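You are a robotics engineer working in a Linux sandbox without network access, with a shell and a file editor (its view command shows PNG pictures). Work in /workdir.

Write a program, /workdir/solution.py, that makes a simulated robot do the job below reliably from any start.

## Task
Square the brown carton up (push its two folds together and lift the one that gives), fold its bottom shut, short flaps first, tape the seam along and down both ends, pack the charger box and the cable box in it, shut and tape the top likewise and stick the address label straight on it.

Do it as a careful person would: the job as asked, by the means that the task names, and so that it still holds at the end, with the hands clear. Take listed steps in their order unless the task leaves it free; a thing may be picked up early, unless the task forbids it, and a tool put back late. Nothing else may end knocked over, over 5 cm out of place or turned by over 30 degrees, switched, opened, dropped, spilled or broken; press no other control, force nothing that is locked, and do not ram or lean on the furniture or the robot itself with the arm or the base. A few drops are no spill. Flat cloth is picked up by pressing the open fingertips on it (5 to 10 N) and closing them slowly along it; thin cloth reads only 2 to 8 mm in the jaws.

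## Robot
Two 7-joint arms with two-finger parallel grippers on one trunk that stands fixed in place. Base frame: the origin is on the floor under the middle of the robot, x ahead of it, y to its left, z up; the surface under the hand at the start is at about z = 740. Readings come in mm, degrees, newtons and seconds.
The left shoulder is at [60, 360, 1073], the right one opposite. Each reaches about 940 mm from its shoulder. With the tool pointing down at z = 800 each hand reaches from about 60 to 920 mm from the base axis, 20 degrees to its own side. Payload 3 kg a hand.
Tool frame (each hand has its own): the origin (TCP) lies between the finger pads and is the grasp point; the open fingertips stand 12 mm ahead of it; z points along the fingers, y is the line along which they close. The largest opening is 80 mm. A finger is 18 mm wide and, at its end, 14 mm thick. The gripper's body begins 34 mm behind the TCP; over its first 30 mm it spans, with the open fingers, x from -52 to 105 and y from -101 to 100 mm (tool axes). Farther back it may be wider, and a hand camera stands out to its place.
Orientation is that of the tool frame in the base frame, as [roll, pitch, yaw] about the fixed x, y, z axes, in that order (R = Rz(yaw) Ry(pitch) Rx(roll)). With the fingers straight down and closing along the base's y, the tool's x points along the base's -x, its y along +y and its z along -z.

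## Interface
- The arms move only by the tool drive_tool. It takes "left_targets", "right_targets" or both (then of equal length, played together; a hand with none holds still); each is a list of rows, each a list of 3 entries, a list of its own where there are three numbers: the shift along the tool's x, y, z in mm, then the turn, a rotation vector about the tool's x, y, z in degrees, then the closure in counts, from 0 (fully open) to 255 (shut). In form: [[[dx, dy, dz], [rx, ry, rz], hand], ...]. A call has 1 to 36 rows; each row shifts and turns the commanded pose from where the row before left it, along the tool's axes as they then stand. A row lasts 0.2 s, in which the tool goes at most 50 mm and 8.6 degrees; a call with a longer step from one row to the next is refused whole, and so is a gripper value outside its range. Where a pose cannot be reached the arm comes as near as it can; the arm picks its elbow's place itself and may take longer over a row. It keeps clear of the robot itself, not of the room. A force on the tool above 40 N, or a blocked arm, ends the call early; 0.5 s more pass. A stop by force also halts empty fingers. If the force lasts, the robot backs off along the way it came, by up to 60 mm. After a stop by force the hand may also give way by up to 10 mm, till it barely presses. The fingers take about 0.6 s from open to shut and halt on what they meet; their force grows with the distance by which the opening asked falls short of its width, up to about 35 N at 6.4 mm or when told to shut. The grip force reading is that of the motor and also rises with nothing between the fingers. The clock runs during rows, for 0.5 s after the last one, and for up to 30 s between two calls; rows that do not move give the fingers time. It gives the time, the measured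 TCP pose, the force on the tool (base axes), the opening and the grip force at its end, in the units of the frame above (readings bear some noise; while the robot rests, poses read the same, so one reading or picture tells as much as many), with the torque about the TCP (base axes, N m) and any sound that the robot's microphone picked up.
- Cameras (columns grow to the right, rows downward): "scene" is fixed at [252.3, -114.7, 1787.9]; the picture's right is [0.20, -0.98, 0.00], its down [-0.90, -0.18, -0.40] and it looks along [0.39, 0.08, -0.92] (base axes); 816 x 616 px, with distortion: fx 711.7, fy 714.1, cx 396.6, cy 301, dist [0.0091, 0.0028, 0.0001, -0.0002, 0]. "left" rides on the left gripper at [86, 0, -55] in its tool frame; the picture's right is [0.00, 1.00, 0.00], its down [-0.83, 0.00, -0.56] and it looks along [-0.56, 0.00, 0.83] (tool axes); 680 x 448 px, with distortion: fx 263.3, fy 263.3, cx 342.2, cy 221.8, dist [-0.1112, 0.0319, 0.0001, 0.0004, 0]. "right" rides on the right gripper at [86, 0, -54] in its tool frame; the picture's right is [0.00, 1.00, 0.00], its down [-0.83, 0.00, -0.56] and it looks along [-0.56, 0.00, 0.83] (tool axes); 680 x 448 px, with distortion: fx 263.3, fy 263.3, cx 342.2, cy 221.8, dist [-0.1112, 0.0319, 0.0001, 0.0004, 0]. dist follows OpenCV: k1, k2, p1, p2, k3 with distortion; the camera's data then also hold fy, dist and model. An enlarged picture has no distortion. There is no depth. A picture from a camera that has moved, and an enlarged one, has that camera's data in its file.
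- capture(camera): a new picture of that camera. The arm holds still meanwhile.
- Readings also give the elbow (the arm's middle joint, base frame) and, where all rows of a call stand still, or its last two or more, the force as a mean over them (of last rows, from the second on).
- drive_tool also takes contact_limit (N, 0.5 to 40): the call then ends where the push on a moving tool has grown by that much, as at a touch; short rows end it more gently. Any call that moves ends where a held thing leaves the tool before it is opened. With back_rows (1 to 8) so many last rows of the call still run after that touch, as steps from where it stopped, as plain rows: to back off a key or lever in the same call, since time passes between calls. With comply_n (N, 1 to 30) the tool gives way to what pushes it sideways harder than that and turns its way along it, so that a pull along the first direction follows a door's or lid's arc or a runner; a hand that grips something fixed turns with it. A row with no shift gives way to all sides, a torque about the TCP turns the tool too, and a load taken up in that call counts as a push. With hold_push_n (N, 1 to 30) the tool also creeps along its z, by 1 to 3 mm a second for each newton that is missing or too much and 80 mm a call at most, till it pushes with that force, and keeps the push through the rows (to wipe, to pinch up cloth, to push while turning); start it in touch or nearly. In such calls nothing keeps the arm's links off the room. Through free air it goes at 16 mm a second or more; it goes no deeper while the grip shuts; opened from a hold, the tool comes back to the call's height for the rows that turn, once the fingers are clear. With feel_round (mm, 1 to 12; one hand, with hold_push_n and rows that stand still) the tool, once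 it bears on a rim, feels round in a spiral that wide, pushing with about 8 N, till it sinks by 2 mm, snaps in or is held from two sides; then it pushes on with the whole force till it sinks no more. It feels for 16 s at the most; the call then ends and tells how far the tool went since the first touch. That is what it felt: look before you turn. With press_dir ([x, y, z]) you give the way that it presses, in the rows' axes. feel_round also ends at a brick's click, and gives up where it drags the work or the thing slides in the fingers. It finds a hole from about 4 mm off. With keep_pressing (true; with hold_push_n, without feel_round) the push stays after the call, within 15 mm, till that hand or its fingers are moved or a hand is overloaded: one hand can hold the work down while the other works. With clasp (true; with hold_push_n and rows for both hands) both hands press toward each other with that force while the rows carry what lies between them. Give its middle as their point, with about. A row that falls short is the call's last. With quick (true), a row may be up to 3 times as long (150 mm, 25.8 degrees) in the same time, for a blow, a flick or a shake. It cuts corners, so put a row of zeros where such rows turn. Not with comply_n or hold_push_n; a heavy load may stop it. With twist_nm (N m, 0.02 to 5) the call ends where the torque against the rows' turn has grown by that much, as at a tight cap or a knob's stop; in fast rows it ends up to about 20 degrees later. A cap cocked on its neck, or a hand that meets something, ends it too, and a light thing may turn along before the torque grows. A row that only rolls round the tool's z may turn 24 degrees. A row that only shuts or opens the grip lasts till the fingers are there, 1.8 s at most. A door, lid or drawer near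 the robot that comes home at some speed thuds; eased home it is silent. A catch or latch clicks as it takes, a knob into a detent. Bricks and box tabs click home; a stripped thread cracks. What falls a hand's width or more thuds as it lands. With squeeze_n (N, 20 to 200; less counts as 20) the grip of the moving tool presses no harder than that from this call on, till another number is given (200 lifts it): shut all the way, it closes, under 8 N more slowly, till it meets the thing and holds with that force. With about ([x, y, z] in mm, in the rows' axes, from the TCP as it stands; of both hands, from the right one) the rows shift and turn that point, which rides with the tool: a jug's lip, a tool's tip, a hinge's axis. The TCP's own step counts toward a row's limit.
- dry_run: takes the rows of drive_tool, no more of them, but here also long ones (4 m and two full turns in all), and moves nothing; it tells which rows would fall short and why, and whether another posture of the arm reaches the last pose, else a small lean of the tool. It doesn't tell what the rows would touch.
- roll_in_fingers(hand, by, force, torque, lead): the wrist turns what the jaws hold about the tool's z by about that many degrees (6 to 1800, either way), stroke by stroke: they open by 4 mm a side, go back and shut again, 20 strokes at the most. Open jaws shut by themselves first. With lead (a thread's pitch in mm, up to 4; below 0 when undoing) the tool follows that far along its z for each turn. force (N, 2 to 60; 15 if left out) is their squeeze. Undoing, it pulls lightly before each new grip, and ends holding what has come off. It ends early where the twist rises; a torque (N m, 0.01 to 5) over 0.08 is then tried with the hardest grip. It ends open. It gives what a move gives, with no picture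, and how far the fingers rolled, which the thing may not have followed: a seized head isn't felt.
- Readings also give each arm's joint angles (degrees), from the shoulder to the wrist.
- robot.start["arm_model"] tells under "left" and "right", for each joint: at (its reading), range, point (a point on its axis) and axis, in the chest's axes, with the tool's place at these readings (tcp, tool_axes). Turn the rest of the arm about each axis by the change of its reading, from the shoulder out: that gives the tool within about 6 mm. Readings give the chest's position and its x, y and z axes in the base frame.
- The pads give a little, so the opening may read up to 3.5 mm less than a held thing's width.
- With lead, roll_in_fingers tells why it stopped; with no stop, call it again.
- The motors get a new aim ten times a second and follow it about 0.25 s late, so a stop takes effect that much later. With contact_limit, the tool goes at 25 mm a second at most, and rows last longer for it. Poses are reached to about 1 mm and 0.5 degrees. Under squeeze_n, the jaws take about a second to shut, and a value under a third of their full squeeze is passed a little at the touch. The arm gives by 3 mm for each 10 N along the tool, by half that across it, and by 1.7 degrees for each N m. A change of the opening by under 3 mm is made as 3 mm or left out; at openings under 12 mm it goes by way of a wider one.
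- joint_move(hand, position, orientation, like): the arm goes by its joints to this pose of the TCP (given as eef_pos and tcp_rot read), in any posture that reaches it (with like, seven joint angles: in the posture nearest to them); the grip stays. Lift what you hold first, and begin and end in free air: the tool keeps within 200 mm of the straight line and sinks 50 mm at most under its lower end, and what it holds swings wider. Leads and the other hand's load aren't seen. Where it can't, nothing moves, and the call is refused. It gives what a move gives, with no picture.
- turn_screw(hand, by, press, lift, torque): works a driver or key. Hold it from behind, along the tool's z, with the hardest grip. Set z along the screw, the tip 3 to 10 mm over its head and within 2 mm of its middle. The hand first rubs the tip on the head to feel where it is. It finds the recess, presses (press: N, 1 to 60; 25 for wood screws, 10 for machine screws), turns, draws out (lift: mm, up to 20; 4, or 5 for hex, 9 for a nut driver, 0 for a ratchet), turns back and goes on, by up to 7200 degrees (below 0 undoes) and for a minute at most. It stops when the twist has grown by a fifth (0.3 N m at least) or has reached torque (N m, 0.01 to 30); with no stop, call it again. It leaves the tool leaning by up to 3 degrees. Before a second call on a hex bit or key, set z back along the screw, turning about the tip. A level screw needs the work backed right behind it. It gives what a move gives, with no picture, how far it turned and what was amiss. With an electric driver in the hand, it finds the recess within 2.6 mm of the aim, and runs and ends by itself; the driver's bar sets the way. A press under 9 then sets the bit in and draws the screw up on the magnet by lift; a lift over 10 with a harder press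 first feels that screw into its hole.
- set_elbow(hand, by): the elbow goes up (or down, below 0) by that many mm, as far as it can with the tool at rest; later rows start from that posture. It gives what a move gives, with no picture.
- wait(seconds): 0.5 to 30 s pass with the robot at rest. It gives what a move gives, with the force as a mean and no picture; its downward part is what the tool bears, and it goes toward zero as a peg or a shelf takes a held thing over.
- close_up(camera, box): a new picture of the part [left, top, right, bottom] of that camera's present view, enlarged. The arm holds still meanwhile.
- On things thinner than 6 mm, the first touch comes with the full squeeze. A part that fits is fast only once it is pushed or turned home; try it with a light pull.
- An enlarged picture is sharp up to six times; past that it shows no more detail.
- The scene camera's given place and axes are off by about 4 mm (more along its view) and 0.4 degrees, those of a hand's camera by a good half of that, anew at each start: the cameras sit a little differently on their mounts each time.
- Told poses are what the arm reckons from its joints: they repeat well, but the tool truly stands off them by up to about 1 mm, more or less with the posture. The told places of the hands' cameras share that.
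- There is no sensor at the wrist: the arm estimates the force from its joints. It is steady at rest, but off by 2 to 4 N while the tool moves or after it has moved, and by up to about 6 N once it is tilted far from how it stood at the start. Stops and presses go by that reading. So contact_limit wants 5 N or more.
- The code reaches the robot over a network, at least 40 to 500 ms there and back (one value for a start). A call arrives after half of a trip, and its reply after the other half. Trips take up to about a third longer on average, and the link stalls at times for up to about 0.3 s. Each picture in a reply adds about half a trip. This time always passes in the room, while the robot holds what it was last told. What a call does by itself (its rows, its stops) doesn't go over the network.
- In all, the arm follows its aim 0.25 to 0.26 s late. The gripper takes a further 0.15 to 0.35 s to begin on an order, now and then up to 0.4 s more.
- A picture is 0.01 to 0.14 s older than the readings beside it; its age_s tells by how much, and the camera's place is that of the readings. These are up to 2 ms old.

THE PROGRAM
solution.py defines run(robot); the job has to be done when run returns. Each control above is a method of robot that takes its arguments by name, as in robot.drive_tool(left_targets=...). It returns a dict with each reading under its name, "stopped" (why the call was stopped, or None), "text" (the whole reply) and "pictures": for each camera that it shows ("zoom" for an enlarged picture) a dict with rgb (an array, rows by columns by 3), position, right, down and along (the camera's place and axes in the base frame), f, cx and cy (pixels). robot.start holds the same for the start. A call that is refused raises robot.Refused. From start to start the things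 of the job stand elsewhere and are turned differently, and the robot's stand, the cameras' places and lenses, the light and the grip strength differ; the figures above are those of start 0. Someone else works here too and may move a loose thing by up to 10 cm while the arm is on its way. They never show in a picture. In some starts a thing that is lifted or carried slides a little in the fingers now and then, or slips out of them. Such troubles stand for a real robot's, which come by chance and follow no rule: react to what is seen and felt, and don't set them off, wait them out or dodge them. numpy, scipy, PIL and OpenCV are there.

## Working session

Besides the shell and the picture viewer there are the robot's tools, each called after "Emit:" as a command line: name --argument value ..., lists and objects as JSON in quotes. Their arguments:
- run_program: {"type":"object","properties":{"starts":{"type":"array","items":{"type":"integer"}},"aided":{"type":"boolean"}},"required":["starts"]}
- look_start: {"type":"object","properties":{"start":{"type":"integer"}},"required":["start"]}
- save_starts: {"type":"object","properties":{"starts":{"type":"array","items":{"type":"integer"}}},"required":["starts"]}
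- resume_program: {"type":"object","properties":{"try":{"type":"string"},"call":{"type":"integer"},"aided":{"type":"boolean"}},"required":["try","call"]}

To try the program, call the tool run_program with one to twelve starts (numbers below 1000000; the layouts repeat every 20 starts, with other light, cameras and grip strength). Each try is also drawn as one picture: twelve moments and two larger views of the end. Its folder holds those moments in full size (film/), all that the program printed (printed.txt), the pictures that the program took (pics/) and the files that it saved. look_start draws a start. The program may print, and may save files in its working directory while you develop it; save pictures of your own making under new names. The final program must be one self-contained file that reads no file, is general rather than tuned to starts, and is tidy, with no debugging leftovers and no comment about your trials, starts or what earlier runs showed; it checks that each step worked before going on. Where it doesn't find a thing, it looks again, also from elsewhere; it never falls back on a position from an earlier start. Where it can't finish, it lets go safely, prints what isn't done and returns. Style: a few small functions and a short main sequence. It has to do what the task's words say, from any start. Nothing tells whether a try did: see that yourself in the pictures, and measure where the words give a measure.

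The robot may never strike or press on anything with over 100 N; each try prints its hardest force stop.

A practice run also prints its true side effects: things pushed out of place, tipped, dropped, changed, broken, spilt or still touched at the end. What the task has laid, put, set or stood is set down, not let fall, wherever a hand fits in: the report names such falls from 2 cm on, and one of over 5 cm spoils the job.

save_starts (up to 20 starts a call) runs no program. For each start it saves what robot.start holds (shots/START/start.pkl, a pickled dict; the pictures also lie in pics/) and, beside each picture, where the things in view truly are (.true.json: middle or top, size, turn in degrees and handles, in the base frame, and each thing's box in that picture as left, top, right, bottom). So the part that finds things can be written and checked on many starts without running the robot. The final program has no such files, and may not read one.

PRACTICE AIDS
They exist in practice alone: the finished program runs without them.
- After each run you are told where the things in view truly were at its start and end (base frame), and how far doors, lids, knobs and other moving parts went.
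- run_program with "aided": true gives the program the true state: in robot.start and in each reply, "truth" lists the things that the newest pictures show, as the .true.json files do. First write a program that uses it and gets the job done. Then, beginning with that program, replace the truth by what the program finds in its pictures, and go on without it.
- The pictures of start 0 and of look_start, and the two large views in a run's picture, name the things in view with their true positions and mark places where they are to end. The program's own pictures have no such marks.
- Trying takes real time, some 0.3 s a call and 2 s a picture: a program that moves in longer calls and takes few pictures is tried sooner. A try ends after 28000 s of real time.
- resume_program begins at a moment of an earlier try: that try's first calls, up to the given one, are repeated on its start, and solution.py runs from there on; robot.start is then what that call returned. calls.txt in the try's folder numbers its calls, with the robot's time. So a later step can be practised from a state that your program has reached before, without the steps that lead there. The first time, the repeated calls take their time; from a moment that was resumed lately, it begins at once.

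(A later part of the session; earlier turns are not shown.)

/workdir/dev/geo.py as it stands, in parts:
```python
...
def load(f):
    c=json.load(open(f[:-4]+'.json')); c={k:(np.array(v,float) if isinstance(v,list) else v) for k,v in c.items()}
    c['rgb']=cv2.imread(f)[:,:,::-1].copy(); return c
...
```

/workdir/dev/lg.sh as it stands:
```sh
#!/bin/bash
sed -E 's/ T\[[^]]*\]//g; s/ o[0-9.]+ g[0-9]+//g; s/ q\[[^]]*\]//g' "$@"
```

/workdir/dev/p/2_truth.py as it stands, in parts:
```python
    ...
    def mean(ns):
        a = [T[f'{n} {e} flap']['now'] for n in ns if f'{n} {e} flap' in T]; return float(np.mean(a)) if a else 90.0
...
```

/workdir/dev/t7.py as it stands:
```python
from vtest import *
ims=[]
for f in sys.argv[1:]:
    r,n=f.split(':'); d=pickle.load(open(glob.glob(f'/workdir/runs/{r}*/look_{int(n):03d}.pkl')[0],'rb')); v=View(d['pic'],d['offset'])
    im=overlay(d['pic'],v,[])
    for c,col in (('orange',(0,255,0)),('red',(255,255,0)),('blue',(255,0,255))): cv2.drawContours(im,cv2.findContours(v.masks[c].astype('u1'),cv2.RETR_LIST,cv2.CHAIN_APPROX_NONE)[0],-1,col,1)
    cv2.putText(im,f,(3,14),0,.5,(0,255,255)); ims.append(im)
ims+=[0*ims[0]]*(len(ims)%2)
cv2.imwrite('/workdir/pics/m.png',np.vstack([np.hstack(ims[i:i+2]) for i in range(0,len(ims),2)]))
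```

```bash
cd /workdir/runs; sed -n 150,195p 057_start109/log.txt | sed -E 's/ q\[[^]]*\]//g' | cut -c1-220; ls 057_start109/pics | sed -n 1,80p | tr '\n' ' '; echo; sed -n 158,170p 057_start108/log.txt | sed -E 's/ q\[[^]]*\]//g' | cut -c1-220;
```

```text
#118 t278 look:1190 R[615,-474,1074] F[-1,-2,0] T[0.1,0.0,0.1] o0.0 g18
@119 t278 r gun 652,-475,14,0 iou 0.96
#120 t280 grip_gun:897 R[613,-501,917] F[-1,0,-1] T[-0.2,-0.3,-0.0] o70.0 g0
  match gun -> 0.96
#122 t282 grip_gun:899 R[612,-501,817] F[0,-1,0] T[-0.1,0.1,-0.0] o70.0 g0
#123 t285 grip_gun:899 R[613,-501,767] F[0,0,0] T[-0.1,0.0,-0.1] o70.0 g0
  lower right -> 0.0
#124 t287 grip_gun:901 R[612,-501,768] F[0,-1,-1] T[-0.1,-0.2,-0.2] o22.1 g26
#126 t290 raise_gun:923 R[501,-426,769] F[-1,-1,-2] T[-0.0,-0.4,-0.2] o21.9 g26
   truth red tape gun [544.0, -409.0, 770.0] 0.0 {'tilt': 1}
#127 t294 raise_gun:925 R[546,-523,899] F[-1,-2,-3] T[-0.3,-0.0,0.1] o21.9 g26
   truth red tape gun [590.0, -505.0, 896.0] 16.0 {'tilt': 70}
  sag -> 5.62
  bear left -> 0.0
#129 t301 lay_tape:1034 L[469,-26,927] F[-4,0,19] T[-0.2,-0.0,0.3] o0.0 g19 R[758,-90,1022] F[-3,-5,-2] T[-0.4,-0.3,-0.2] o21.9 g26
   truth red tape gun [756.0, -91.0, 974.0] 171.0 {'tilt': 90}
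#130 t305 lay_tape:1035 L[469,-26,927] F[-5,0,19] T[-0.2,-0.0,0.4] o0.0 g19 R[740,-88,1056] F[2,-6,-4] T[-0.5,-1.1,-0.4] o24.9 g26
   truth red tape gun [736.0, -90.0, 1007.0] 172.0 {'tilt': 89}
HITCH ['shut_and_tape:1066', 'lay_tape:1037'] the tape does not stick
#132 t308 back_off:258 R[736,-113,1066] F[5,-5,-4] T[-0.5,-0.7,-0.2] o24.9 g26
   truth red tape gun [732.0, -113.0, 1017.0] 171.0 {'tilt': 90}
#133 t313 lower_gun:930 R[547,-522,909] F[-2,-3,-4] T[-0.2,0.1,0.0] o21.9 g26
   truth red tape gun [594.0, -504.0, 905.0] 16.0 {'tilt': 70}
#134 t317 lower_gun:931 R[502,-425,770] F[0,0,-5] T[-0.0,0.1,0.2] o22.1 g26
   truth red tape gun [549.0, -408.0, 770.0] 0.0 {'tilt': 0}
#135 t319 return_gun:939 R[614,-500,768] F[-2,-1,-4] T[-0.2,0.2,-0.0] o21.9 g27
   truth red tape gun [656.0, -472.0, 769.0] 14.0 {'tilt': 0}
#136 t321 return_gun:940 R[614,-500,767] F[-2,-1,0] T[-0.1,0.0,0.0] o70.0 g0
#137 t323 return_gun:941 R[613,-500,917] F[0,-1,-1] T[0.2,-0.0,0.1] o70.0 g0
  match gun -> 0.83
#139 t325 return_gun:944 R[430,-379,1120] F[0,-2,-1] T[0.3,-0.1,-0.0] o70.0 g0
#140 t326 withdraw:251 R[430,-379,1120] F[0,-1,-1] T[0.2,-0.0,0.0] o70.0 g0
#141 t329 back_off:256 L[470,-26,930] F[-2,0,5] T[-0.1,-0.0,0.4] o19.6 g0
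   truth brown carton [535.0, 40.0, 862.0] 170.0 {'tilt': 90}
#142 t331 back_off:258 L[469,-25,1020] F[-3,0,-1] T[-0.2,-0.0,0.4] o19.9 g0
#143 t335 withdraw:251 L[430,330,1120] F[0,-2,-1] T[0.2,-0.2,0.0] o19.9 g0
#144 t338 look:1190 L[466,-33,1272] F[0,-1,-1] T[0.0,-0.1,-0.1] o19.9 g0
@145 t338 l open 519,-29,-10,50,109 iou 0.96
#146 t342 fold_long_flaps:873 L[480,69,1073] F[-2,-2,1] T[0.3,-0.2,-0.1] o0.0 g21 R[450,-109,1073] F[0,-2,0] T[0.2,-0.1,0.1] o0.0 g21
#147 t344 fold_long_flaps:874 L[479,69,973] F[-1,0,1] T[0.1,-0.0,-0.2] o0.0 g21 R[451,-110,974] F[-1,-1,0] T[0.1,0.0,-0.2] o0.0 g20
#148 t348 fold_long_flaps:875 L[470,6,928] F[-2,-1,5] T[0.1,-0.1,0.2] o0.0 g21 R[460,-59,930] F[-3,-3,5] T[0.2,-0.1,0.0] o0.0 g20
#149 t350 fold_long_flaps:876 L[464,-22,927] F[-4,2,20] T[0.0,-0.1,0.3] o0.0 g20 R[459,-60,928] F[-4,-2,4] T[-0.0,-0.0,-0.1] o0.0 g21
#150 t352 fold_long_flaps:878 R[441,-162,1060] F[-2,-3,0] T[0.0,-0.1,-0.4] o0.0 g20
  bear left -> 0.0
#151 t355 fold_long_flaps:880 R[430,-380,1121] F[-2,0,-1] T[0.1,-0.1,-0.1] o0.0 g21
#152 t358 look:1190 R[617,-474,1077] F[0,-2,-1] T[0.1,0.1,-0.1] o0.0 g20
000_left.json 000_left.png 000_right.json 000_right.png 000_scene.json 000_scene.png 002_left.json 002_left.png 003_right.json 003_right.png 007_left.json 007_left.png 009_left.json 009_left.png 022_left.json 022_left.png 026_left.json 026_left.png 028_left.json 028_left.png 041_left.json 041_left.png 045_right.json 045_right.png 055_right.json 055_right.png 059_left.json 059_left.png 061_left.json 061_left.png 065_right.json 065_right.png 068_right.json 068_right.png 070_right.json 070_right.png 086_right.json 086_right.png 088_right.json 088_right.png 102_left.json 102_left.png 110_left.json 110_left.png 112_left.json 112_left.png 121_left.json 121_left.png 123_left.json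 123_left.png 137_left.json 137_left.png 139_left.json 139_left.png 150_right.json 150_right.png 152_right.json 152_right.png 156_right.json 156_right.png 160_right.json 160_right.png 171_right.json 171_right.png 179_left.json 179_left.png 188_right.json 188_right.png 190_right.json 190_right.png 194_right.json 194_right.png 198_right.json 198_right.png 209_right.json 209_right.png 218_left.json 218_left.png 229_right.json 229_right.png 
  lower right -> 0.0
#123 t276 grip_gun:901 R[610,-541,767] F[-2,1,5] T[-0.1,0.4,0.1] o22.0 g31
#125 t279 raise_gun:923 R[502,-427,768] F[2,0,-4] T[-0.1,0.4,-0.1] o22.0 g31
   truth red tape gun [544.0, -409.0, 770.0] 0.0 {'tilt': 0}
#126 t283 raise_gun:925 R[548,-523,899] F[0,0,-2] T[-0.2,0.3,0.1] o22.0 g31
   truth red tape gun [591.0, -506.0, 897.0] 16.0 {'tilt': 70}
  sag -> 0.12
  bear left -> 0.0
#128 t290 lay_tape:1034 L[472,-26,927] F[-5,1,23] T[0.1,-0.2,-0.1] o0.0 g23 R[762,-68,1022] F[0,0,-2] T[-0.2,-0.2,0.0] o22.0 g31
   truth red tape gun [760.0, -70.0, 976.0] 172.0 {'tilt': 90}
#129 t293 lay_tape:1035 L[471,-26,927] F[-5,1,23] T[0.1,-0.2,-0.2] o0.0 g22 R[745,-68,1056] F[5,-1,-4] T[-0.2,-0.9,0.1] o24.7 g31 heard: rip, rip
   truth red tape gun [742.0, -69.0, 1008.0] 173.0 {'tilt': 89}
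#130 t298 lay_tape:1038 L[472,-26,927] F[-5,1,23] T[0.0,-0.2,-0.2] o0.0 g23 R[657,-52,1125] F[1,0,-3] T[-0.3,0.1,0.2] o22.0 g31
```

```bash
cd /workdir/runs; ls 057_start108/pics | grep right.png | tr '\n' ' '; cat > /tmp/ha.py <<'E'
import cv2,sys,json,numpy as np
ims=[]
for f in sys.argv[1:]:
    im=cv2.imread(f); rgb=im[...,::-1].astype(float); band=rgb[70:90]
    m=(rgb[...,0]>1.5*rgb[...,1:].max(axis=2))
    w=m[70:90].sum(axis=1).mean(); print(f,w, np.degrees(np.arctan(0.64-0.29*263/max(w,1))))
    im=im.copy(); cv2.drawContours(im,cv2.findContours(m.astype('u1'),cv2.RETR_LIST,cv2.CHAIN_APPROX_NONE)[0],-1,(0,255,0),1); cv2.rectangle(im,(0,70),(679,90),(255,255,0),1); ims.append(im)
cv2.imwrite('/workdir/pics/m.png',np.vstack([np.hstack(ims[i:i+2]) for i in range(0,len(ims),2)]))
E
python /tmp/ha.py 057_start109/pics/{156,160}_right.png 057_start109/pics/{194,198}_right.png
```

```text
000_right.png 003_right.png 045_right.png 054_right.png 065_right.png 067_right.png 070_right.png 086_right.png 089_right.png 149_right.png 151_right.png 155_right.png 159_right.png 186_right.png 314_right.png 317_right.png 321_right.png 324_right.png 353_right.png 057_start109/pics/156_right.png 150.7 7.6262688299813775
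057_start109/pics/160_right.png 188.45 13.239604810110828
057_start109/pics/194_right.png 150.45 7.578927346207136
057_start109/pics/198_right.png 186.5 13.009648753053568
```

View /workdir/pics/m.png

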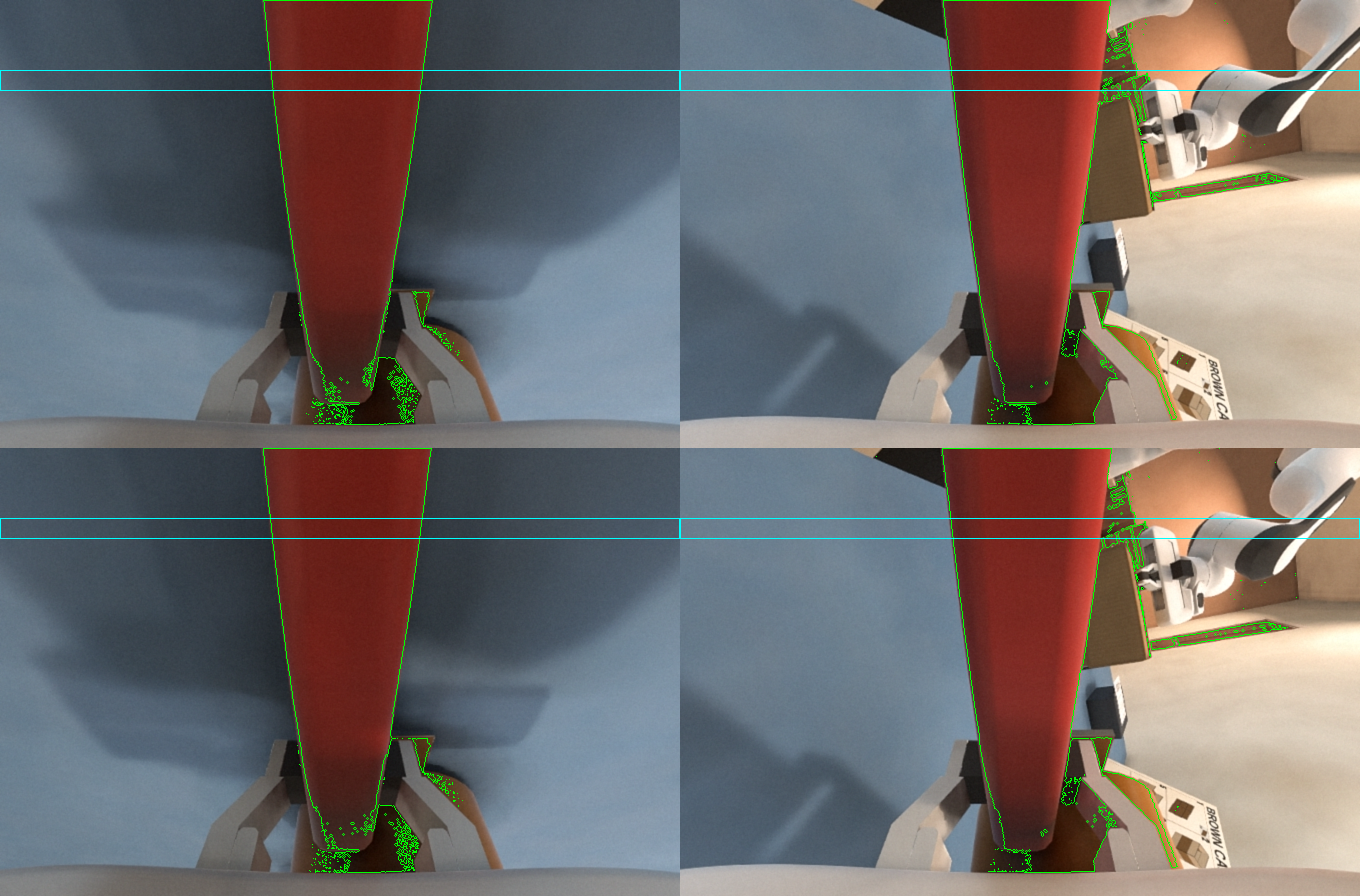

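```bash
cd /workdir/runs; sed -n 246,292p 057_start110/log.txt | sed -E 's/ q\[[^]]*\]//g' | cut -c1-220; ls 057_start110/look_{19,20,21,22}*; ls 057_start110 057_start110/film; cd ../dev; python t7.py 057_start110:199 057_start110:214 057_start110:216 057_start110:218
```

```text
   truth red tape gun [316.0, 1.0, 1006.0] -10.0 {'tilt': 90}
#186 t440 lay_tape:1048 L[566,-36,926] F[0,2,23] T[-0.1,0.1,-0.1] o0.0 g24 R[278,9,987] F[-7,1,-3] T[0.1,0.9,-0.4] o25.9 g30 heard: rip
   truth red tape gun [325.0, -1.0, 973.0] -11.0 {'tilt': 89}
#187 t443 lay_tape:1049 L[566,-37,926] F[0,2,24] T[-0.2,0.1,-0.1] o0.0 g23 R[334,0,1029] F[-3,1,-3] T[-0.1,0.4,-0.6] o23.4 g30 heard: snap
   truth red tape gun [373.0, -9.0, 996.0] -12.0 {'tilt': 89}
#188 t447 lay_tape:1050 L[566,-37,926] F[-1,1,23] T[-0.2,0.0,-0.1] o0.0 g24 R[570,-242,1122] F[-2,0,-4] T[-0.1,0.1,-0.4] o21.9 g30
   truth red tape gun [591.0, -247.0, 1075.0] -21.0 {'tilt': 89}
#189 t449 lay_tape:1051 L[590,126,1079] F[1,0,0] T[-0.1,-0.1,-0.2] o0.0 g24 R[571,-242,1122] F[-2,-1,-6] T[0.1,0.1,-0.7] o21.9 g30
#190 t451 lower_gun:930 R[564,-322,1062] F[0,1,-1] T[-0.3,-0.0,-0.2] o0.0 g22 stopped in row 4 (right hand): the held thing left the tool; the commanded pose is now the measured one
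   truth red tape gun [722.0, -336.0, 797.0] 163.0 {'tilt': 89}
HITCH ['shut_and_tape:1068', 'lower_gun:930', 'move:178'] stopped in row 4 (right hand): the held thing left the tool; the commanded pose is now the measured one
#192 t455 back_off:256 R[564,-322,1062] F[0,1,-1] T[-0.2,-0.0,-0.2] o20.0 g0
   truth red tape gun [735.0, -342.0, 789.0] 161.0 {'tilt': 90}
#193 t456 back_off:258 R[564,-346,1074] F[0,0,-3] T[-0.0,0.1,-0.5] o20.0 g0
#194 t460 withdraw:251 R[430,-380,1120] F[-1,-2,-1] T[-0.0,-0.1,-0.1] o20.0 g0
#195 t462 back_off:256 L[590,125,1080] F[0,1,1] T[0.0,0.0,-0.1] o20.0 g0
#196 t463 back_off:258 L[590,125,1090] F[-1,0,1] T[0.0,-0.1,-0.0] o20.0 g0
#197 t467 withdraw:251 L[430,330,1120] F[-1,-1,1] T[0.1,-0.1,-0.0] o20.0 g0
#198 t468 look:1190 R[520,-279,1264] F[0,0,-1] T[-0.2,-0.2,-0.0] o20.0 g0
@199 t468 r gun NONE
#200 t472 look:1190 L[479,-32,1224] F[1,1,0] T[-0.3,0.2,0.0] o20.0 g0
@201 t472 l shut 529,-34,-9 iou 0.96
#202 t476 slide_carton:999 L[429,330,1120] F[-1,0,0] T[0.0,-0.2,0.0] o20.0 g0
#203 t479 drag:647 R[530,-35,1036] F[0,-1,-1] T[-0.1,-0.3,0.0] o79.8 g0
#204 t480 drag:648 R[529,-35,971] F[-1,0,-1] T[0.0,-0.3,0.1] o79.8 g0
#205 t483 drag:650 R[529,-34,926] F[-1,-1,-1] T[-0.0,-0.1,0.1] o79.8 g0
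#206 t484 bear_down:628 R[530,-34,926] F[-3,-1,7] T[-0.2,-0.3,0.0] o79.8 g0
   truth brown carton [541.0, 38.0, 861.0] 171.0 {'tilt': 90}
#207 t485 bear_down:628 R[530,-33,926] F[-3,-1,10] T[-0.2,-0.4,-0.1] o79.8 g0
  bear right -> 5.49
#208 t488 drag:652 R[492,90,925] F[1,-3,9] T[-0.3,-0.0,-0.2] o79.8 g1
   truth brown carton [502.0, 161.0, 860.0] 172.0 {'tilt': 89}
#209 t489 drag:653 R[490,90,1036] F[1,-1,-1] T[-0.1,-0.2,-0.0] o79.8 g0
#210 t492 slide_carton:1001 R[430,-380,1120] F[-1,0,-1] T[-0.2,0.0,-0.1] o79.8 g0
#211 t494 look:1190 L[445,90,1224] F[-1,0,1] T[-0.0,-0.1,-0.0] o20.0 g0
@212 t494 l shut 490,89,-8 iou 0.95
#213 t496 look:1190 R[511,-411,1073] F[-1,-1,-1] T[-0.2,-0.2,-0.0] o79.8 g0
@214 t496 r gun NONE
#215 t499 look:1190 R[455,-411,1235] F[-1,-1,-2] T[0.0,-0.1,-0.2] o79.8 g0
@216 t499 r gun NONE
#217 t503 look:1190 R[515,-495,1235] F[-2,-1,0] T[-0.2,-0.3,-0.0] o79.8 g0
@218 t503 r gun NONE
#219 t506 look:1190 R[531,-350,1235] F[0,-1,0] T[0.0,-0.1,0.2] o79.8 g0
@220 t506 r gun NONE
#221 t512 look:1190 R[502,-41,1228] F[-1,-1,0] T[-0.1,-0.1,0.0] o79.8 g0 right hand out of reach, approached as far as the arm can: row 8 (row 8: the arm would meet the other arm; short by 41.0 mm and 0.0 degrees)
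HITCH ['shut_and_tape:1057', 'recover_gun:982', 'bring:659'] the right hand cannot reach
#223 t515 back_off:258 R[502,-41,1238] F[-2,-1,-1] T[0.0,-0.3,0.0] o79.8 g0
057_start110/look_199.pkl
057_start110/look_201.pkl
057_start110/look_212.pkl
057_start110/look_214.pkl
057_start110/look_216.pkl
057_start110/look_218.pkl
057_start110/look_220.pkl
057_start110/look_229.pkl
057_start110:
calls.txt
film
film.png
log.txt
look_002.pkl
look_003.pkl
look_006.pkl
look_008.pkl
look_021.pkl
look_023.pkl
look_025.pkl
look_027.pkl
look_037.pkl
look_040.pkl
look_042.pkl
look_052.pkl
look_055.pkl
look_062.pkl
look_069.pkl
look_076.pkl
look_083.pkl
look_086.pkl
look_088.pkl
look_091.pkl
look_093.pkl
look_095.pkl
look_106.pkl
look_108.pkl
look_118.pkl
look_126.pkl
look_128.pkl
look_135.pkl
look_137.pkl
look_148.pkl
look_150.pkl
look_159.pkl
look_161.pkl
look_199.pkl
look_201.pkl
look_212.pkl
look_214.pkl
look_216.pkl
look_218.pkl
look_220.pkl
look_229.pkl
look_231.pkl
look_233.pkl
look_235.pkl
look_237.pkl
look_239.pkl
look_248.pkl
look_250.pkl
look_252.pkl
look_254.pkl
look_256.pkl
look_258.pkl
look_267.pkl
look_269.pkl
look_271.pkl
look_273.pkl
look_275.pkl
look_277.pkl
pics
printed.txt
solution.py
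state_000.pkl
state_004.pkl
state_038.pkl
state_053.pkl
state_093.pkl
state_106.pkl
state_118.pkl
state_126.pkl
state_135.pkl
state_148.pkl

057_start110/film:
00_0s.png
01_29s.png
02_54s.png
03_90s.png
04_116s.png
05_151s.png
06_197s.png
07_245s.png
08_312s.png
09_432s.png
10_535s.png
11_632s.png
```

View /workdir/pics/m.png

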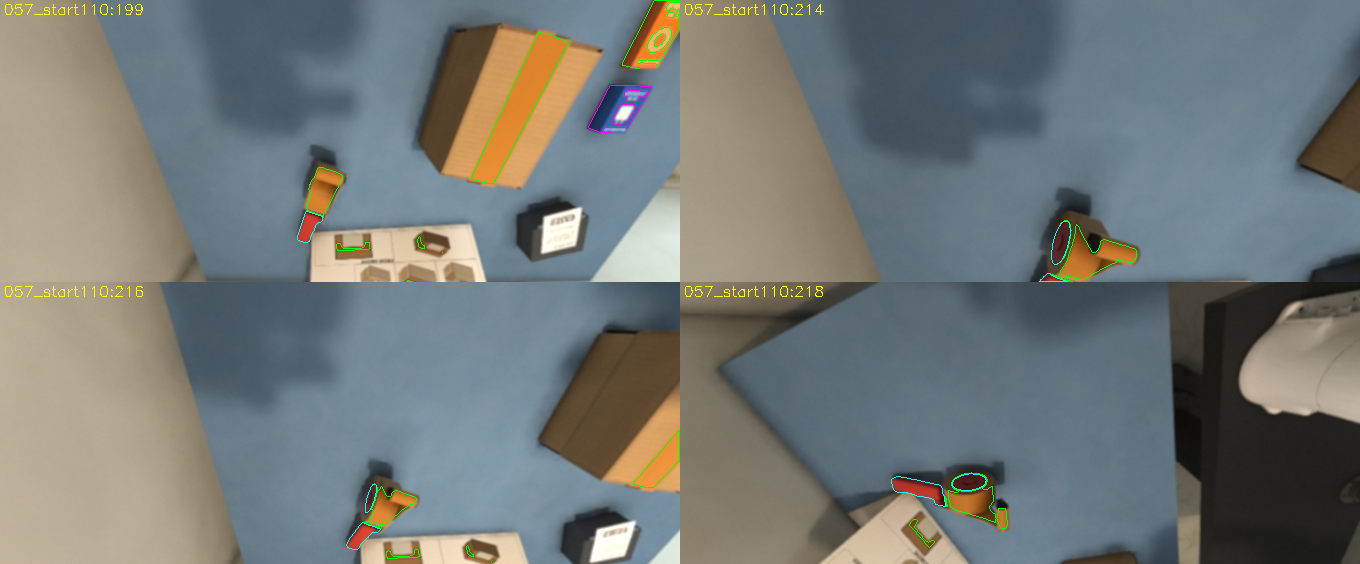

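```bash
cd /workdir/runs; grep -H "left the tool" */log.txt | grep -v HITCH | sed -E 's/ T\[[^]]*\]//g; s/ q\[[^]]*\]//g; s/; the commanded.*//; s/ F\[[^]]*\]//g; s/ o[0-9.]+ g[0-9]+//g' | cut -c1-170; echo; for d in 05[0-7]*; do echo -n "$d:$(grep -c '^==' $d/log.txt 2>/dev/null) "; done
```

```text
055_start100/log.txt:#122 t292 lay_tape:890 R[626,-409,1040] heard: thud stopped in row 8 (right hand): the held thing left the tool
055_start101/log.txt:#164 t303 look:1054 L[523,272,1219] heard: thud stopped in row 2 (left hand): the held thing left the tool
055_start102/log.txt:#122 t280 pick_gun:850 R[537,-504,859] stopped in row 13 (right hand): the held thing left the tool
055_start102/log.txt:#383 t882 pick_gun:850 R[540,-507,862] stopped in row 13 (right hand): the held thing left the tool
055_start105/log.txt:#28 t48 pick_box:509 L[714,146,860] stopped in row 4 (left hand): the held thing left the tool
055_start105/log.txt:#146 t254 withdraw:239 L[545,261,910] heard: thud stopped in row 8 (left hand): the held thing left the tool
057_start110/log.txt:#13 t27 set_box_down:562 L[477,270,850] heard: thud stopped in row 8 (left hand): the held thing left the tool
057_start110/log.txt:#190 t451 lower_gun:930 R[564,-322,1062] stopped in row 4 (right hand): the held thing left the tool

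050_start1:2 051_start1:4 052_start4:1 053_start4:1 054_start4:2 055_start100:9 055_start101:2 055_start102:19 055_start104:19 055_start105:3 055_start106:4 056_start100:2 057_start107:2 057_start108:20 057_start109:10 057_start110:10 057_start111:3 057_start112:20 
```

```bash
cd /workdir; ls shots | tr '\n' ' '; ls shots/0 shots/0/pics; python - <<'E'
import json,glob
d=json.load(open('/workdir/shots/0/pics/000_scene.true.json'))
print(json.dumps(d)[:1800])
E
cat dev/vtest.py | head -30; cat dev/mock.py | head -70
```

```text
0 1 10 11 12 13 14 15 16 17 18 19 2 3 4 5 6 7 8 9 shots/0:
pics
start.pkl

shots/0/pics:
000_left.json
000_left.png
000_left.true.json
000_right.json
000_right.png
000_right.true.json
000_scene.json
000_scene.png
000_scene.true.json
{"time_s": 0.0, "things": [{"name": "charger box", "centre": [569.0, 279.0, 758.0], "size": [52.0, 85.0, 36.0], "yaw": 1.0, "tilt": 0, "foot_top_z": [740.0, 776.0], "box": [155, 314, 219, 361]}, {"name": "brown carton inside", "top": [663.0, 0.0, 813.0], "size": [188.0, 128.0], "yaw": -174.0}, {"name": "cable box", "centre": [619.0, 157.0, 753.0], "size": [48.0, 100.0, 26.0], "yaw": -54.0, "tilt": 0, "foot_top_z": [740.0, 766.0], "box": [244, 288, 298, 360]}, {"name": "address label", "centre": [745.0, 169.0, 815.0], "size": [76.0, 114.0, 0.0], "yaw": -89.0, "tilt": 0, "foot_top_z": [814.0, 816.0], "box": [244, 198, 309, 269]}, {"name": "brown carton back top flap", "centre": [537.0, -145.0, 751.0], "handles": [[540.0, -172.0, 751.0]], "moves": "turns", "axis": [0.99, 0.1, 0.0], "pivot": [534.0, -109.0, 751.0], "now": 0.0, "shut_open": [90.0, 0.0], "box": [423, 347, 475, 479]}, {"name": "brown carton right top flap", "centre": [507.0, -144.0, 744.0], "handles": [[510.0, -171.0, 744.0]], "moves": "turns", "axis": [-0.99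, -0.1, 0.03], "pivot": [503.0, -108.0, 744.0], "now": -0.0, "shut_open": [90.0, 0.0], "box": [424, 474, 469, 479]}, {"name": "red tape gun", "centre": [570.0, -416.0, 769.0], "size": [307.0, 125.0, 58.0], "yaw": 28.0, "tilt": 0, "foot_top_z": [740.0, 798.0], "handles": [[495.0, -475.0, 769.0]], "box": [588, 379, 680, 456]}, {"name": "brown carton front top flap", "centre": [676.0, -130.0, 742.0], "handles": [[679.0, -158.0, 742.0]], "moves": "turns", "axis": [-0.99, -0.1, 0.0], "pivot": [673.0, -95.0, 742.0], "now": 0.0, "shut_open": [90.0, 0.0], "box": [433, 271, 482, 348]}, {"name": "brown carton back wall", "centre": [528.0, -59.0, 751.0], "moves": "turns", "axis": [-0.1, 0.99, 0.0], "pivot": [429.0, -69.0, 749.0], "now": 178.0, "shut_open": [90.0, 0.0
import sys,glob,json,time,pickle; sys.path.insert(0,'/workdir/dev')
import numpy as np,cv2,itertools
from geo import load
P='/workdir/dev/p/'
G={'itertools':itertools}; exec(compile(''.join(open(P+f).read() for f in ('1_base.py','2_see.py','3_steps.py')),'sol','exec'),G); globals().update({k:v for k,v in G.items() if k[0]!='_'})
def truth(n):
    T={}
    for f in glob.glob(f'/workdir/shots/{n}/pics/*.true.json'):
        for v in json.load(open(f)).values():
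            if isinstance(v,list): T.update({t['name']:t for t in v if isinstance(t,dict)})
    o={}
    for k,nm,d in (('charger','charger box',90),('cable','cable box',90),('label','address label',90),('gun','red tape gun',0)):
        if nm in T: o[k]=Place(*T[nm]['centre'][:2],T[nm]['yaw']+d)
    if 'brown carton' in T: t=T['brown carton']; p=np.array(t['centre'])+70*heading(t['yaw']); o['flat']=Place(p[0],p[1],t['yaw'])
    return o
def overlay(pic,v,items):
    im=cv2.undistort(pic['rgb'],v.lens,pic['dist'])[:FINGER_ROW,:,::-1].copy()
    for p,kind,mid in items:
        d=v.draw(p,outline(kind,p,mid)); cv2.drawContours(im,cv2.findContours((d>128).astype('u1'),cv2.RETR_LIST,cv2.CHAIN_APPROX_NONE)[0],-1,(0,255,0),1)
    return im
if __name__=='__main__':
    for n in range(20):
        T=truth(n); s=f'{n:2d}'
        for cam in ('left','right'):
            v=View(load(glob.glob(f'/workdir/shots/{n}/pics/*_{cam}.png')[0])); s+=' |'
            for k,t in T.items():
                pts=v.pixels(t.at()+np.vstack(outline(k,(),0))@np.array([t.u,t.v,Z]))
                if (pts<0).any() or pts[:,0].max()>680 or pts[:,1].max()>295: continue
                p=v.find(k)
                s+=f' {k[:3]} '+('NONE' if p is None else f'{p.x-t.x:.1f},{p.y-t.y:.1f},{wrap(p.yaw-t.yaw,360 if k=="gun" else 180):.1f}')+f'({100*v.misfit:.0f})'
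"""offline reach check: python mock.py layout..."""
import sys,re,json,glob,inspect; sys.path.insert(0,'/workdir/dev')
import numpy as np, aik, warnings; warnings.simplefilter('ignore')
np.set_printoptions(precision=0,suppress=True,linewidth=200)
src=''.join(open('/workdir/dev/p/'+f).read() for f in ('1_base.py','2_see.py','3_steps.py','4_main.py'))
G={}; exec(compile(src,'sol','exec'),G); Rot=G['Rotation']; Place=G['Place']
def true_place(T,k):
    if k=='flat': t=T['brown carton']; p=np.array(t['centre'][:2])+70*G['heading'](t['yaw'])[:2]; return Place(*p,t['yaw'])
    t=T[{'gun':'red tape gun','label':'address label'}.get(k,k+' box')]; return Place(*t['centre'][:2],t['yaw']+(0 if k=='gun' else 90),*([] if k=='label' else [0]))
G['true_place']=true_place
GUN={2:(757,-575,15),3:(680,-640,-10),6:(680,-550,10),7:(700,-520,5),9:(690,-480,15),10:(600,-520,25),13:(600,-500,15),14:(700,-470,25),15:(720,-440,-12),16:(640,-530,0),18:(716,-436,-3)}
HAND=np.array([[x,y,z] for x in(-19,19) for y in(-101,-50,0,50,101) for z in(-41,-110)]+[[-52,y,z] for y in(-16,16) for z in(-46,-83)]+[[95,y,-49] for y in(-13,13)]+[[107,y,-68] for y in(-13,13)])
class R:
    Refused=KeyError
    def __init__(s,n):
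        s.P={'left':(np.array([500.,250,1050]),G['DOWN']),'right':(np.array([550.,-250,1020]),G['DOWN'])}; s.q={h:np.array([5,-10,7,135,3,55,10.]) for h in s.P}; s.t=0; s.log={}; s.open={'left':80,'right':80}
        T={}
        for f in glob.glob(f'/workdir/shots/{n}/pics/*.true.json'):
            for v in json.load(open(f)).values():
                if isinstance(v,list): T.update({t['name'].replace('brown carton ',''):t for t in v if isinstance(t,dict)})
        if 'red tape gun' not in T: T['red tape gun']=dict(centre=GUN[n][:2],yaw=GUN[n][2])
        if 'brown carton' not in T: t=T['inside']; T['brown carton']=dict(centre=np.array(t.get('centre',t.get('top')))-44*G['heading'](t['yaw']-90),yaw=t['yaw'])
        s.seen={'carton' if k=='flat' else k:G['true_place'](T,k) for k in ('flat','gun','label','charger','cable')}
        s.start=s.rep()
    def rep(s):
        r=dict(clock=s.t,stopped=None,text='')
        st=[f.function for f in inspect.stack(0)]
        for h,(p,M) in s.P.items():
            r[h+'_eef_pos']=p; r[h+'_tcp_rot']=Rot.from_matrix(M).as_euler('xyz',degrees=True); r[h+'_joint angles']=s.q[h]; r[h+'_force']=[0,0,0]; r[h+'_grip_force']=22; r[h+'_torque']=[0,0,0]
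            r[h+'_opening']=50 if 'pick_box' in st else 3 if 'swing' in st else 22
        return r
    def joint_move(s,hand,position,orientation,like): s.q[hand]=np.array(like,float); return s.rep()
    def wait(s,seconds): s.t+=seconds; return s.rep()
    def drive_tool(s,**k):
        st=[f for f in inspect.stack(0) if f.filename=='sol' and f.function not in('drive','move','both','fly','jaws','attempt','run','home','roll','locate','lower','hold')]
        key=(st[-1].function if st else 'run',st[0].lineno if st else 0)
        for h in s.P:
            rows=k.get(h+'_targets',[]); assert len(rows)<=36
            for i,(d,w,g) in enumerate(rows):
                assert np.linalg.norm(d)<=50 and np.linalg.norm(w)<=8.6,(key,d,w)
                p,M=s.P[h]; s.P[h]=p,M=p+M@d,M@Rot.from_rotvec(w,degrees=True).as_matrix()
                if i%2==0 or i==len(rows)-1:
                    q,m,E,W=aik.allik(h,p,M,3); ok=(abs(q[:,4])<150)&(E[:,2]>1050)&(E[:,1]*G['HANDS'][h]>100)&(abs(q[:,0])<130)&(abs(q[:,2])<130)&(abs(q[:,6]-s.q[h][6])<70)
                    if ok.any():
                        j=np.argmax(np.where(ok,np.minimum(m,30)-0.15*abs(q-s.q[h]).max(1),-1e3)); s.q[h]=q[j]; mm=m[ok].max()
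                    else: mm=-1
                    pts=p+HAND@M.T; L=s.seen['label']; d=pts-L.at(12); fd=(np.abs(np.c_[d@L.u,d@L.v,pts[:,2]-740])-[72,60,76]).max(1).min()
                    e=s.log.setdefault(key+(h,),[99,None,999,999,999])
                    if mm<e[0]: e[0],e[1]=mm,(st[0].lineno if st else 0,p,s.q[h])
                    e[2]=min(e[2],pts[:,2].min()-740); e[3]=min(e[3],fd); e[4]=min(e[4],(765+.65*(pts[:,2]-740)-pts[:,0])[pts[:,1]<100].min(initial=999))
        s.t+=0.2*max(len(v) for v in k.values() if isinstance(v,list))+0.8
        r=s.rep(); r['text']='heard: rip'; return r
def look(arms,hand,kind,guess,middle=0,farther=0,side=0):
    _,up,d,sl=G['KINDS'][kind]; arms.fly(**{hand:G['view_pose'](hand,guess.at(up=up+middle),d+farther,sl,side)})
    st=[f for f in inspect.stack(0)]; fn=[f.function for f in st]
    if kind=='flat' and getattr(arms,'dr',0): return G['FLAT_STATION']
    if kind=='flat': arms.dr=1
    if kind=='tube': return guess.shaped(90)
    if 'spread_flaps' in fn: return Place(guess.x,guess.y,guess.yaw,-45,0 if st[fn.index('spread_flaps')].frame.f_locals['long'] else -28)
    return guess
class Vw:
    n=0
    def match(s,*a): return 1
    def has_inside(s,*a): Vw.n+=1; return Vw.n%2==0
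    red=0
    def sample(s,im,p): return np.array([[0.],[1],[0]])
G['snap']=lambda a,h:Vw(); G['bear_down']=lambda *a:2
G['look']=look; G['handle_angle']=lambda a:0
def go(n,verbose):
    r=R(n); r.stage=0; G['JOB'][0]=('s',lambda a,seen:seen.update(r.seen))
```

```bash
cd /workdir/dev; cat > t14.py <<'E'
from vtest import *
# top view of each layout from scene camera, with grid
ims=[]
for n in range(20):
    pic=load(f'/workdir/shots/{n}/pics/000_scene.png')
    K=np.array([[pic['f'],0,pic['cx']],[0,pic['fy'],pic['cy']],[0,0,1]]); A=np.column_stack([pic['right'],pic['down'],pic['along']])
    xs=np.arange(1100,200,-5.); ys=np.arange(550,-800,-5.)
    P=np.stack(np.meshgrid(xs,ys,indexing='ij')+[np.full((len(xs),len(ys)),740.)],-1) if isinstance(np.meshgrid(xs,ys),list) else np.stack([*np.meshgrid(xs,ys,indexing='ij'),np.full((len(xs),len(ys)),740.)],-1)
    s=(P-pic['position'])@A@K.T; uv=(s[...,:2]/s[...,2:]).astype('f4')
    im=cv2.remap(np.ascontiguousarray(pic['rgb'][...,::-1]),uv,None,cv2.INTER_LINEAR)
    for x in (300,800): cv2.line(im,(0,(1100-x)//5),(999,(1100-x)//5),(0,255,0),1)
    for y in (300,-400): cv2.line(im,((550-y)//5,0),((550-y)//5,999),(0,255,0),1)
    cv2.putText(im,str(n),(3,14),0,.5,(0,255,255)); ims.append(im)
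cv2.imwrite('/workdir/pics/m.png',np.vstack([np.hstack(ims[i:i+5]) for i in range(0,20,5)]))
E
python t14.py
```

```text
(no output)
```

View /workdir/pics/m.png

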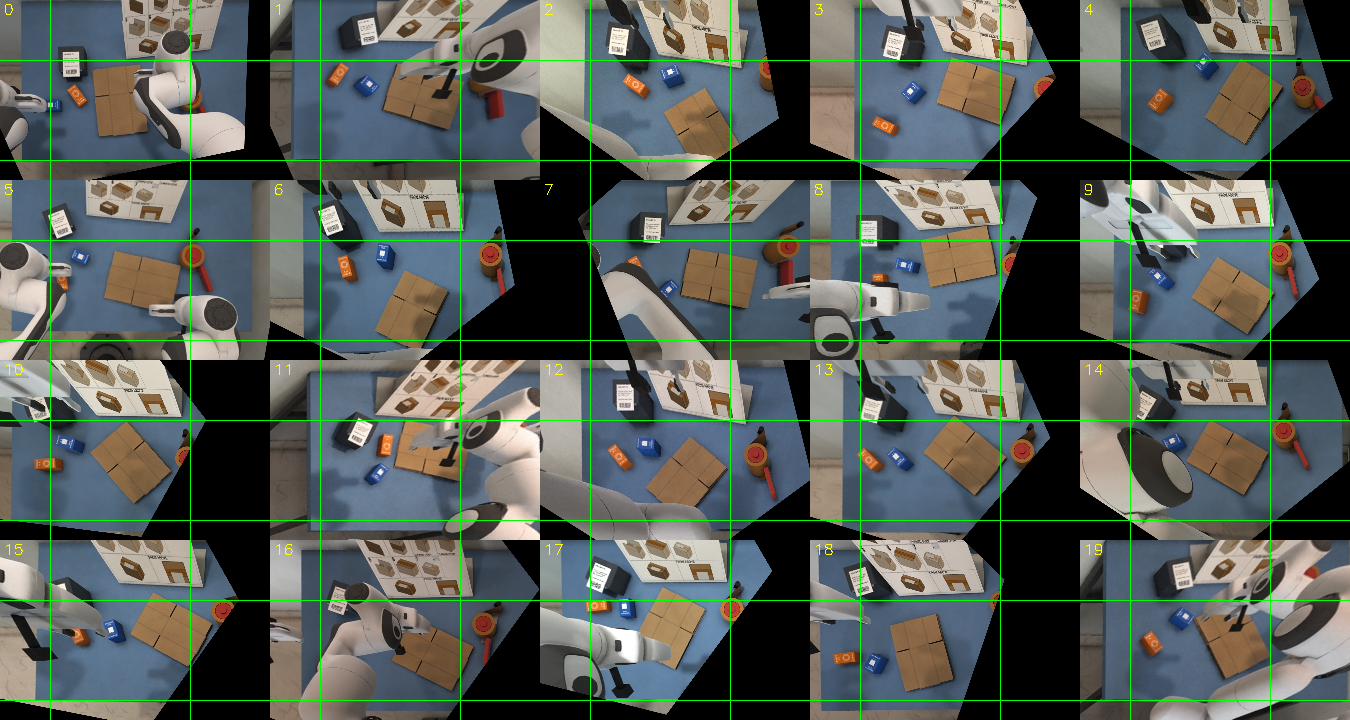

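```bash
cd /workdir/runs; sed -n 20,44p 057_start107/log.txt | ../dev/lg.sh | cut -c1-150; sed -n 28,37p 057_start111/log.txt | ../dev/lg.sh | cut -c1-150; ls 057_start107/look* | head -12; ls 057_start111/look* | head -9; nproc
```

```text
   truth cable box [420.0, 261.0, 843.0] 90.0 {'tilt': 0}
#14 t26 set_box_down:563 L[406,261,790] F[-1,0,-1]
   truth cable box [420.0, 261.0, 782.0] 90.0 {'tilt': 0}
#15 t28 set_box_down:563 L[406,261,761] F[0,0,-1]
   truth cable box [420.0, 261.0, 753.0] 90.0 {'tilt': 0}
  lower left -> 0.0
#16 t30 set_box_down:565 L[405,261,761] F[0,0,0]
#17 t31 set_box_down:566 L[405,261,850] F[0,0,-2]
  match cable -> 0
HITCH ['park_box:591', 'confirm:489'] the "cable" thing is no longer where it was
#20 t34 back_off:258 R[430,-380,1130] F[0,0,1]
#21 t35 withdraw:251 R[430,-380,1121] F[-1,0,2]
#22 t38 back_off:258 L[405,261,1020] F[1,-1,-2]
#23 t39 withdraw:251 L[431,329,1120] F[0,-1,-1]
#24 t42 look:1190 L[639,88,970] F[1,0,-2]
@25 t42 l cable NONE
#26 t45 look:1190 L[542,87,1210] F[0,0,-1]
@27 t45 l cable NONE
#28 t48 look:1190 L[618,196,1211] F[-1,0,-2]
@29 t48 l cable NONE
#30 t51 look:1190 L[531,350,1216] F[1,-2,-1]
@31 t51 l cable NONE
#32 t54 look:1190 L[497,0,1209] F[0,0,-1]
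@33 t54 l cable NONE
HITCH ['park_box:585', 'locate:483'] nothing of the kind "cable" is to be seen
#17 t31 set_box_down:566 L[420,262,860] F[0,0,-1]
  match charger -> 0.89
#19 t33 park_box:593 L[430,330,1120] F[-1,-1,0]
== 2 moving the other box out of the way @19
#20 t36 look:1190 L[635,-16,966] F[-1,0,0]
@21 t36 l cable 670,-15,-9,0 iou 0.99
#22 t39 pick_box:549 L[641,-11,860] F[0,0,-1]
  match cable -> 0
HITCH ['park_box:589', 'pick_box:550', 'confirm:489'] the "cable" thing is no longer where it was
#25 t42 back_off:258 R[430,-380,1130] F[1,0,0]
057_start107/look_002.pkl
057_start107/look_003.pkl
057_start107/look_006.pkl
057_start107/look_008.pkl
057_start107/look_018.pkl
057_start107/look_025.pkl
057_start107/look_027.pkl
057_start107/look_029.pkl
057_start107/look_031.pkl
057_start107/look_033.pkl
057_start107/look_040.pkl
057_start107/look_042.pkl
057_start111/look_002.pkl
057_start111/look_003.pkl
057_start111/look_006.pkl
057_start111/look_008.pkl
057_start111/look_018.pkl
057_start111/look_021.pkl
057_start111/look_023.pkl
057_start111/look_030.pkl
057_start111/look_032.pkl
2
```

```bash
cd /workdir/dev; python t7.py 057_start107:18 057_start107:25 057_start107:27 057_start107:29 057_start107:31 057_start111:23
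```

```text
(no output)
```

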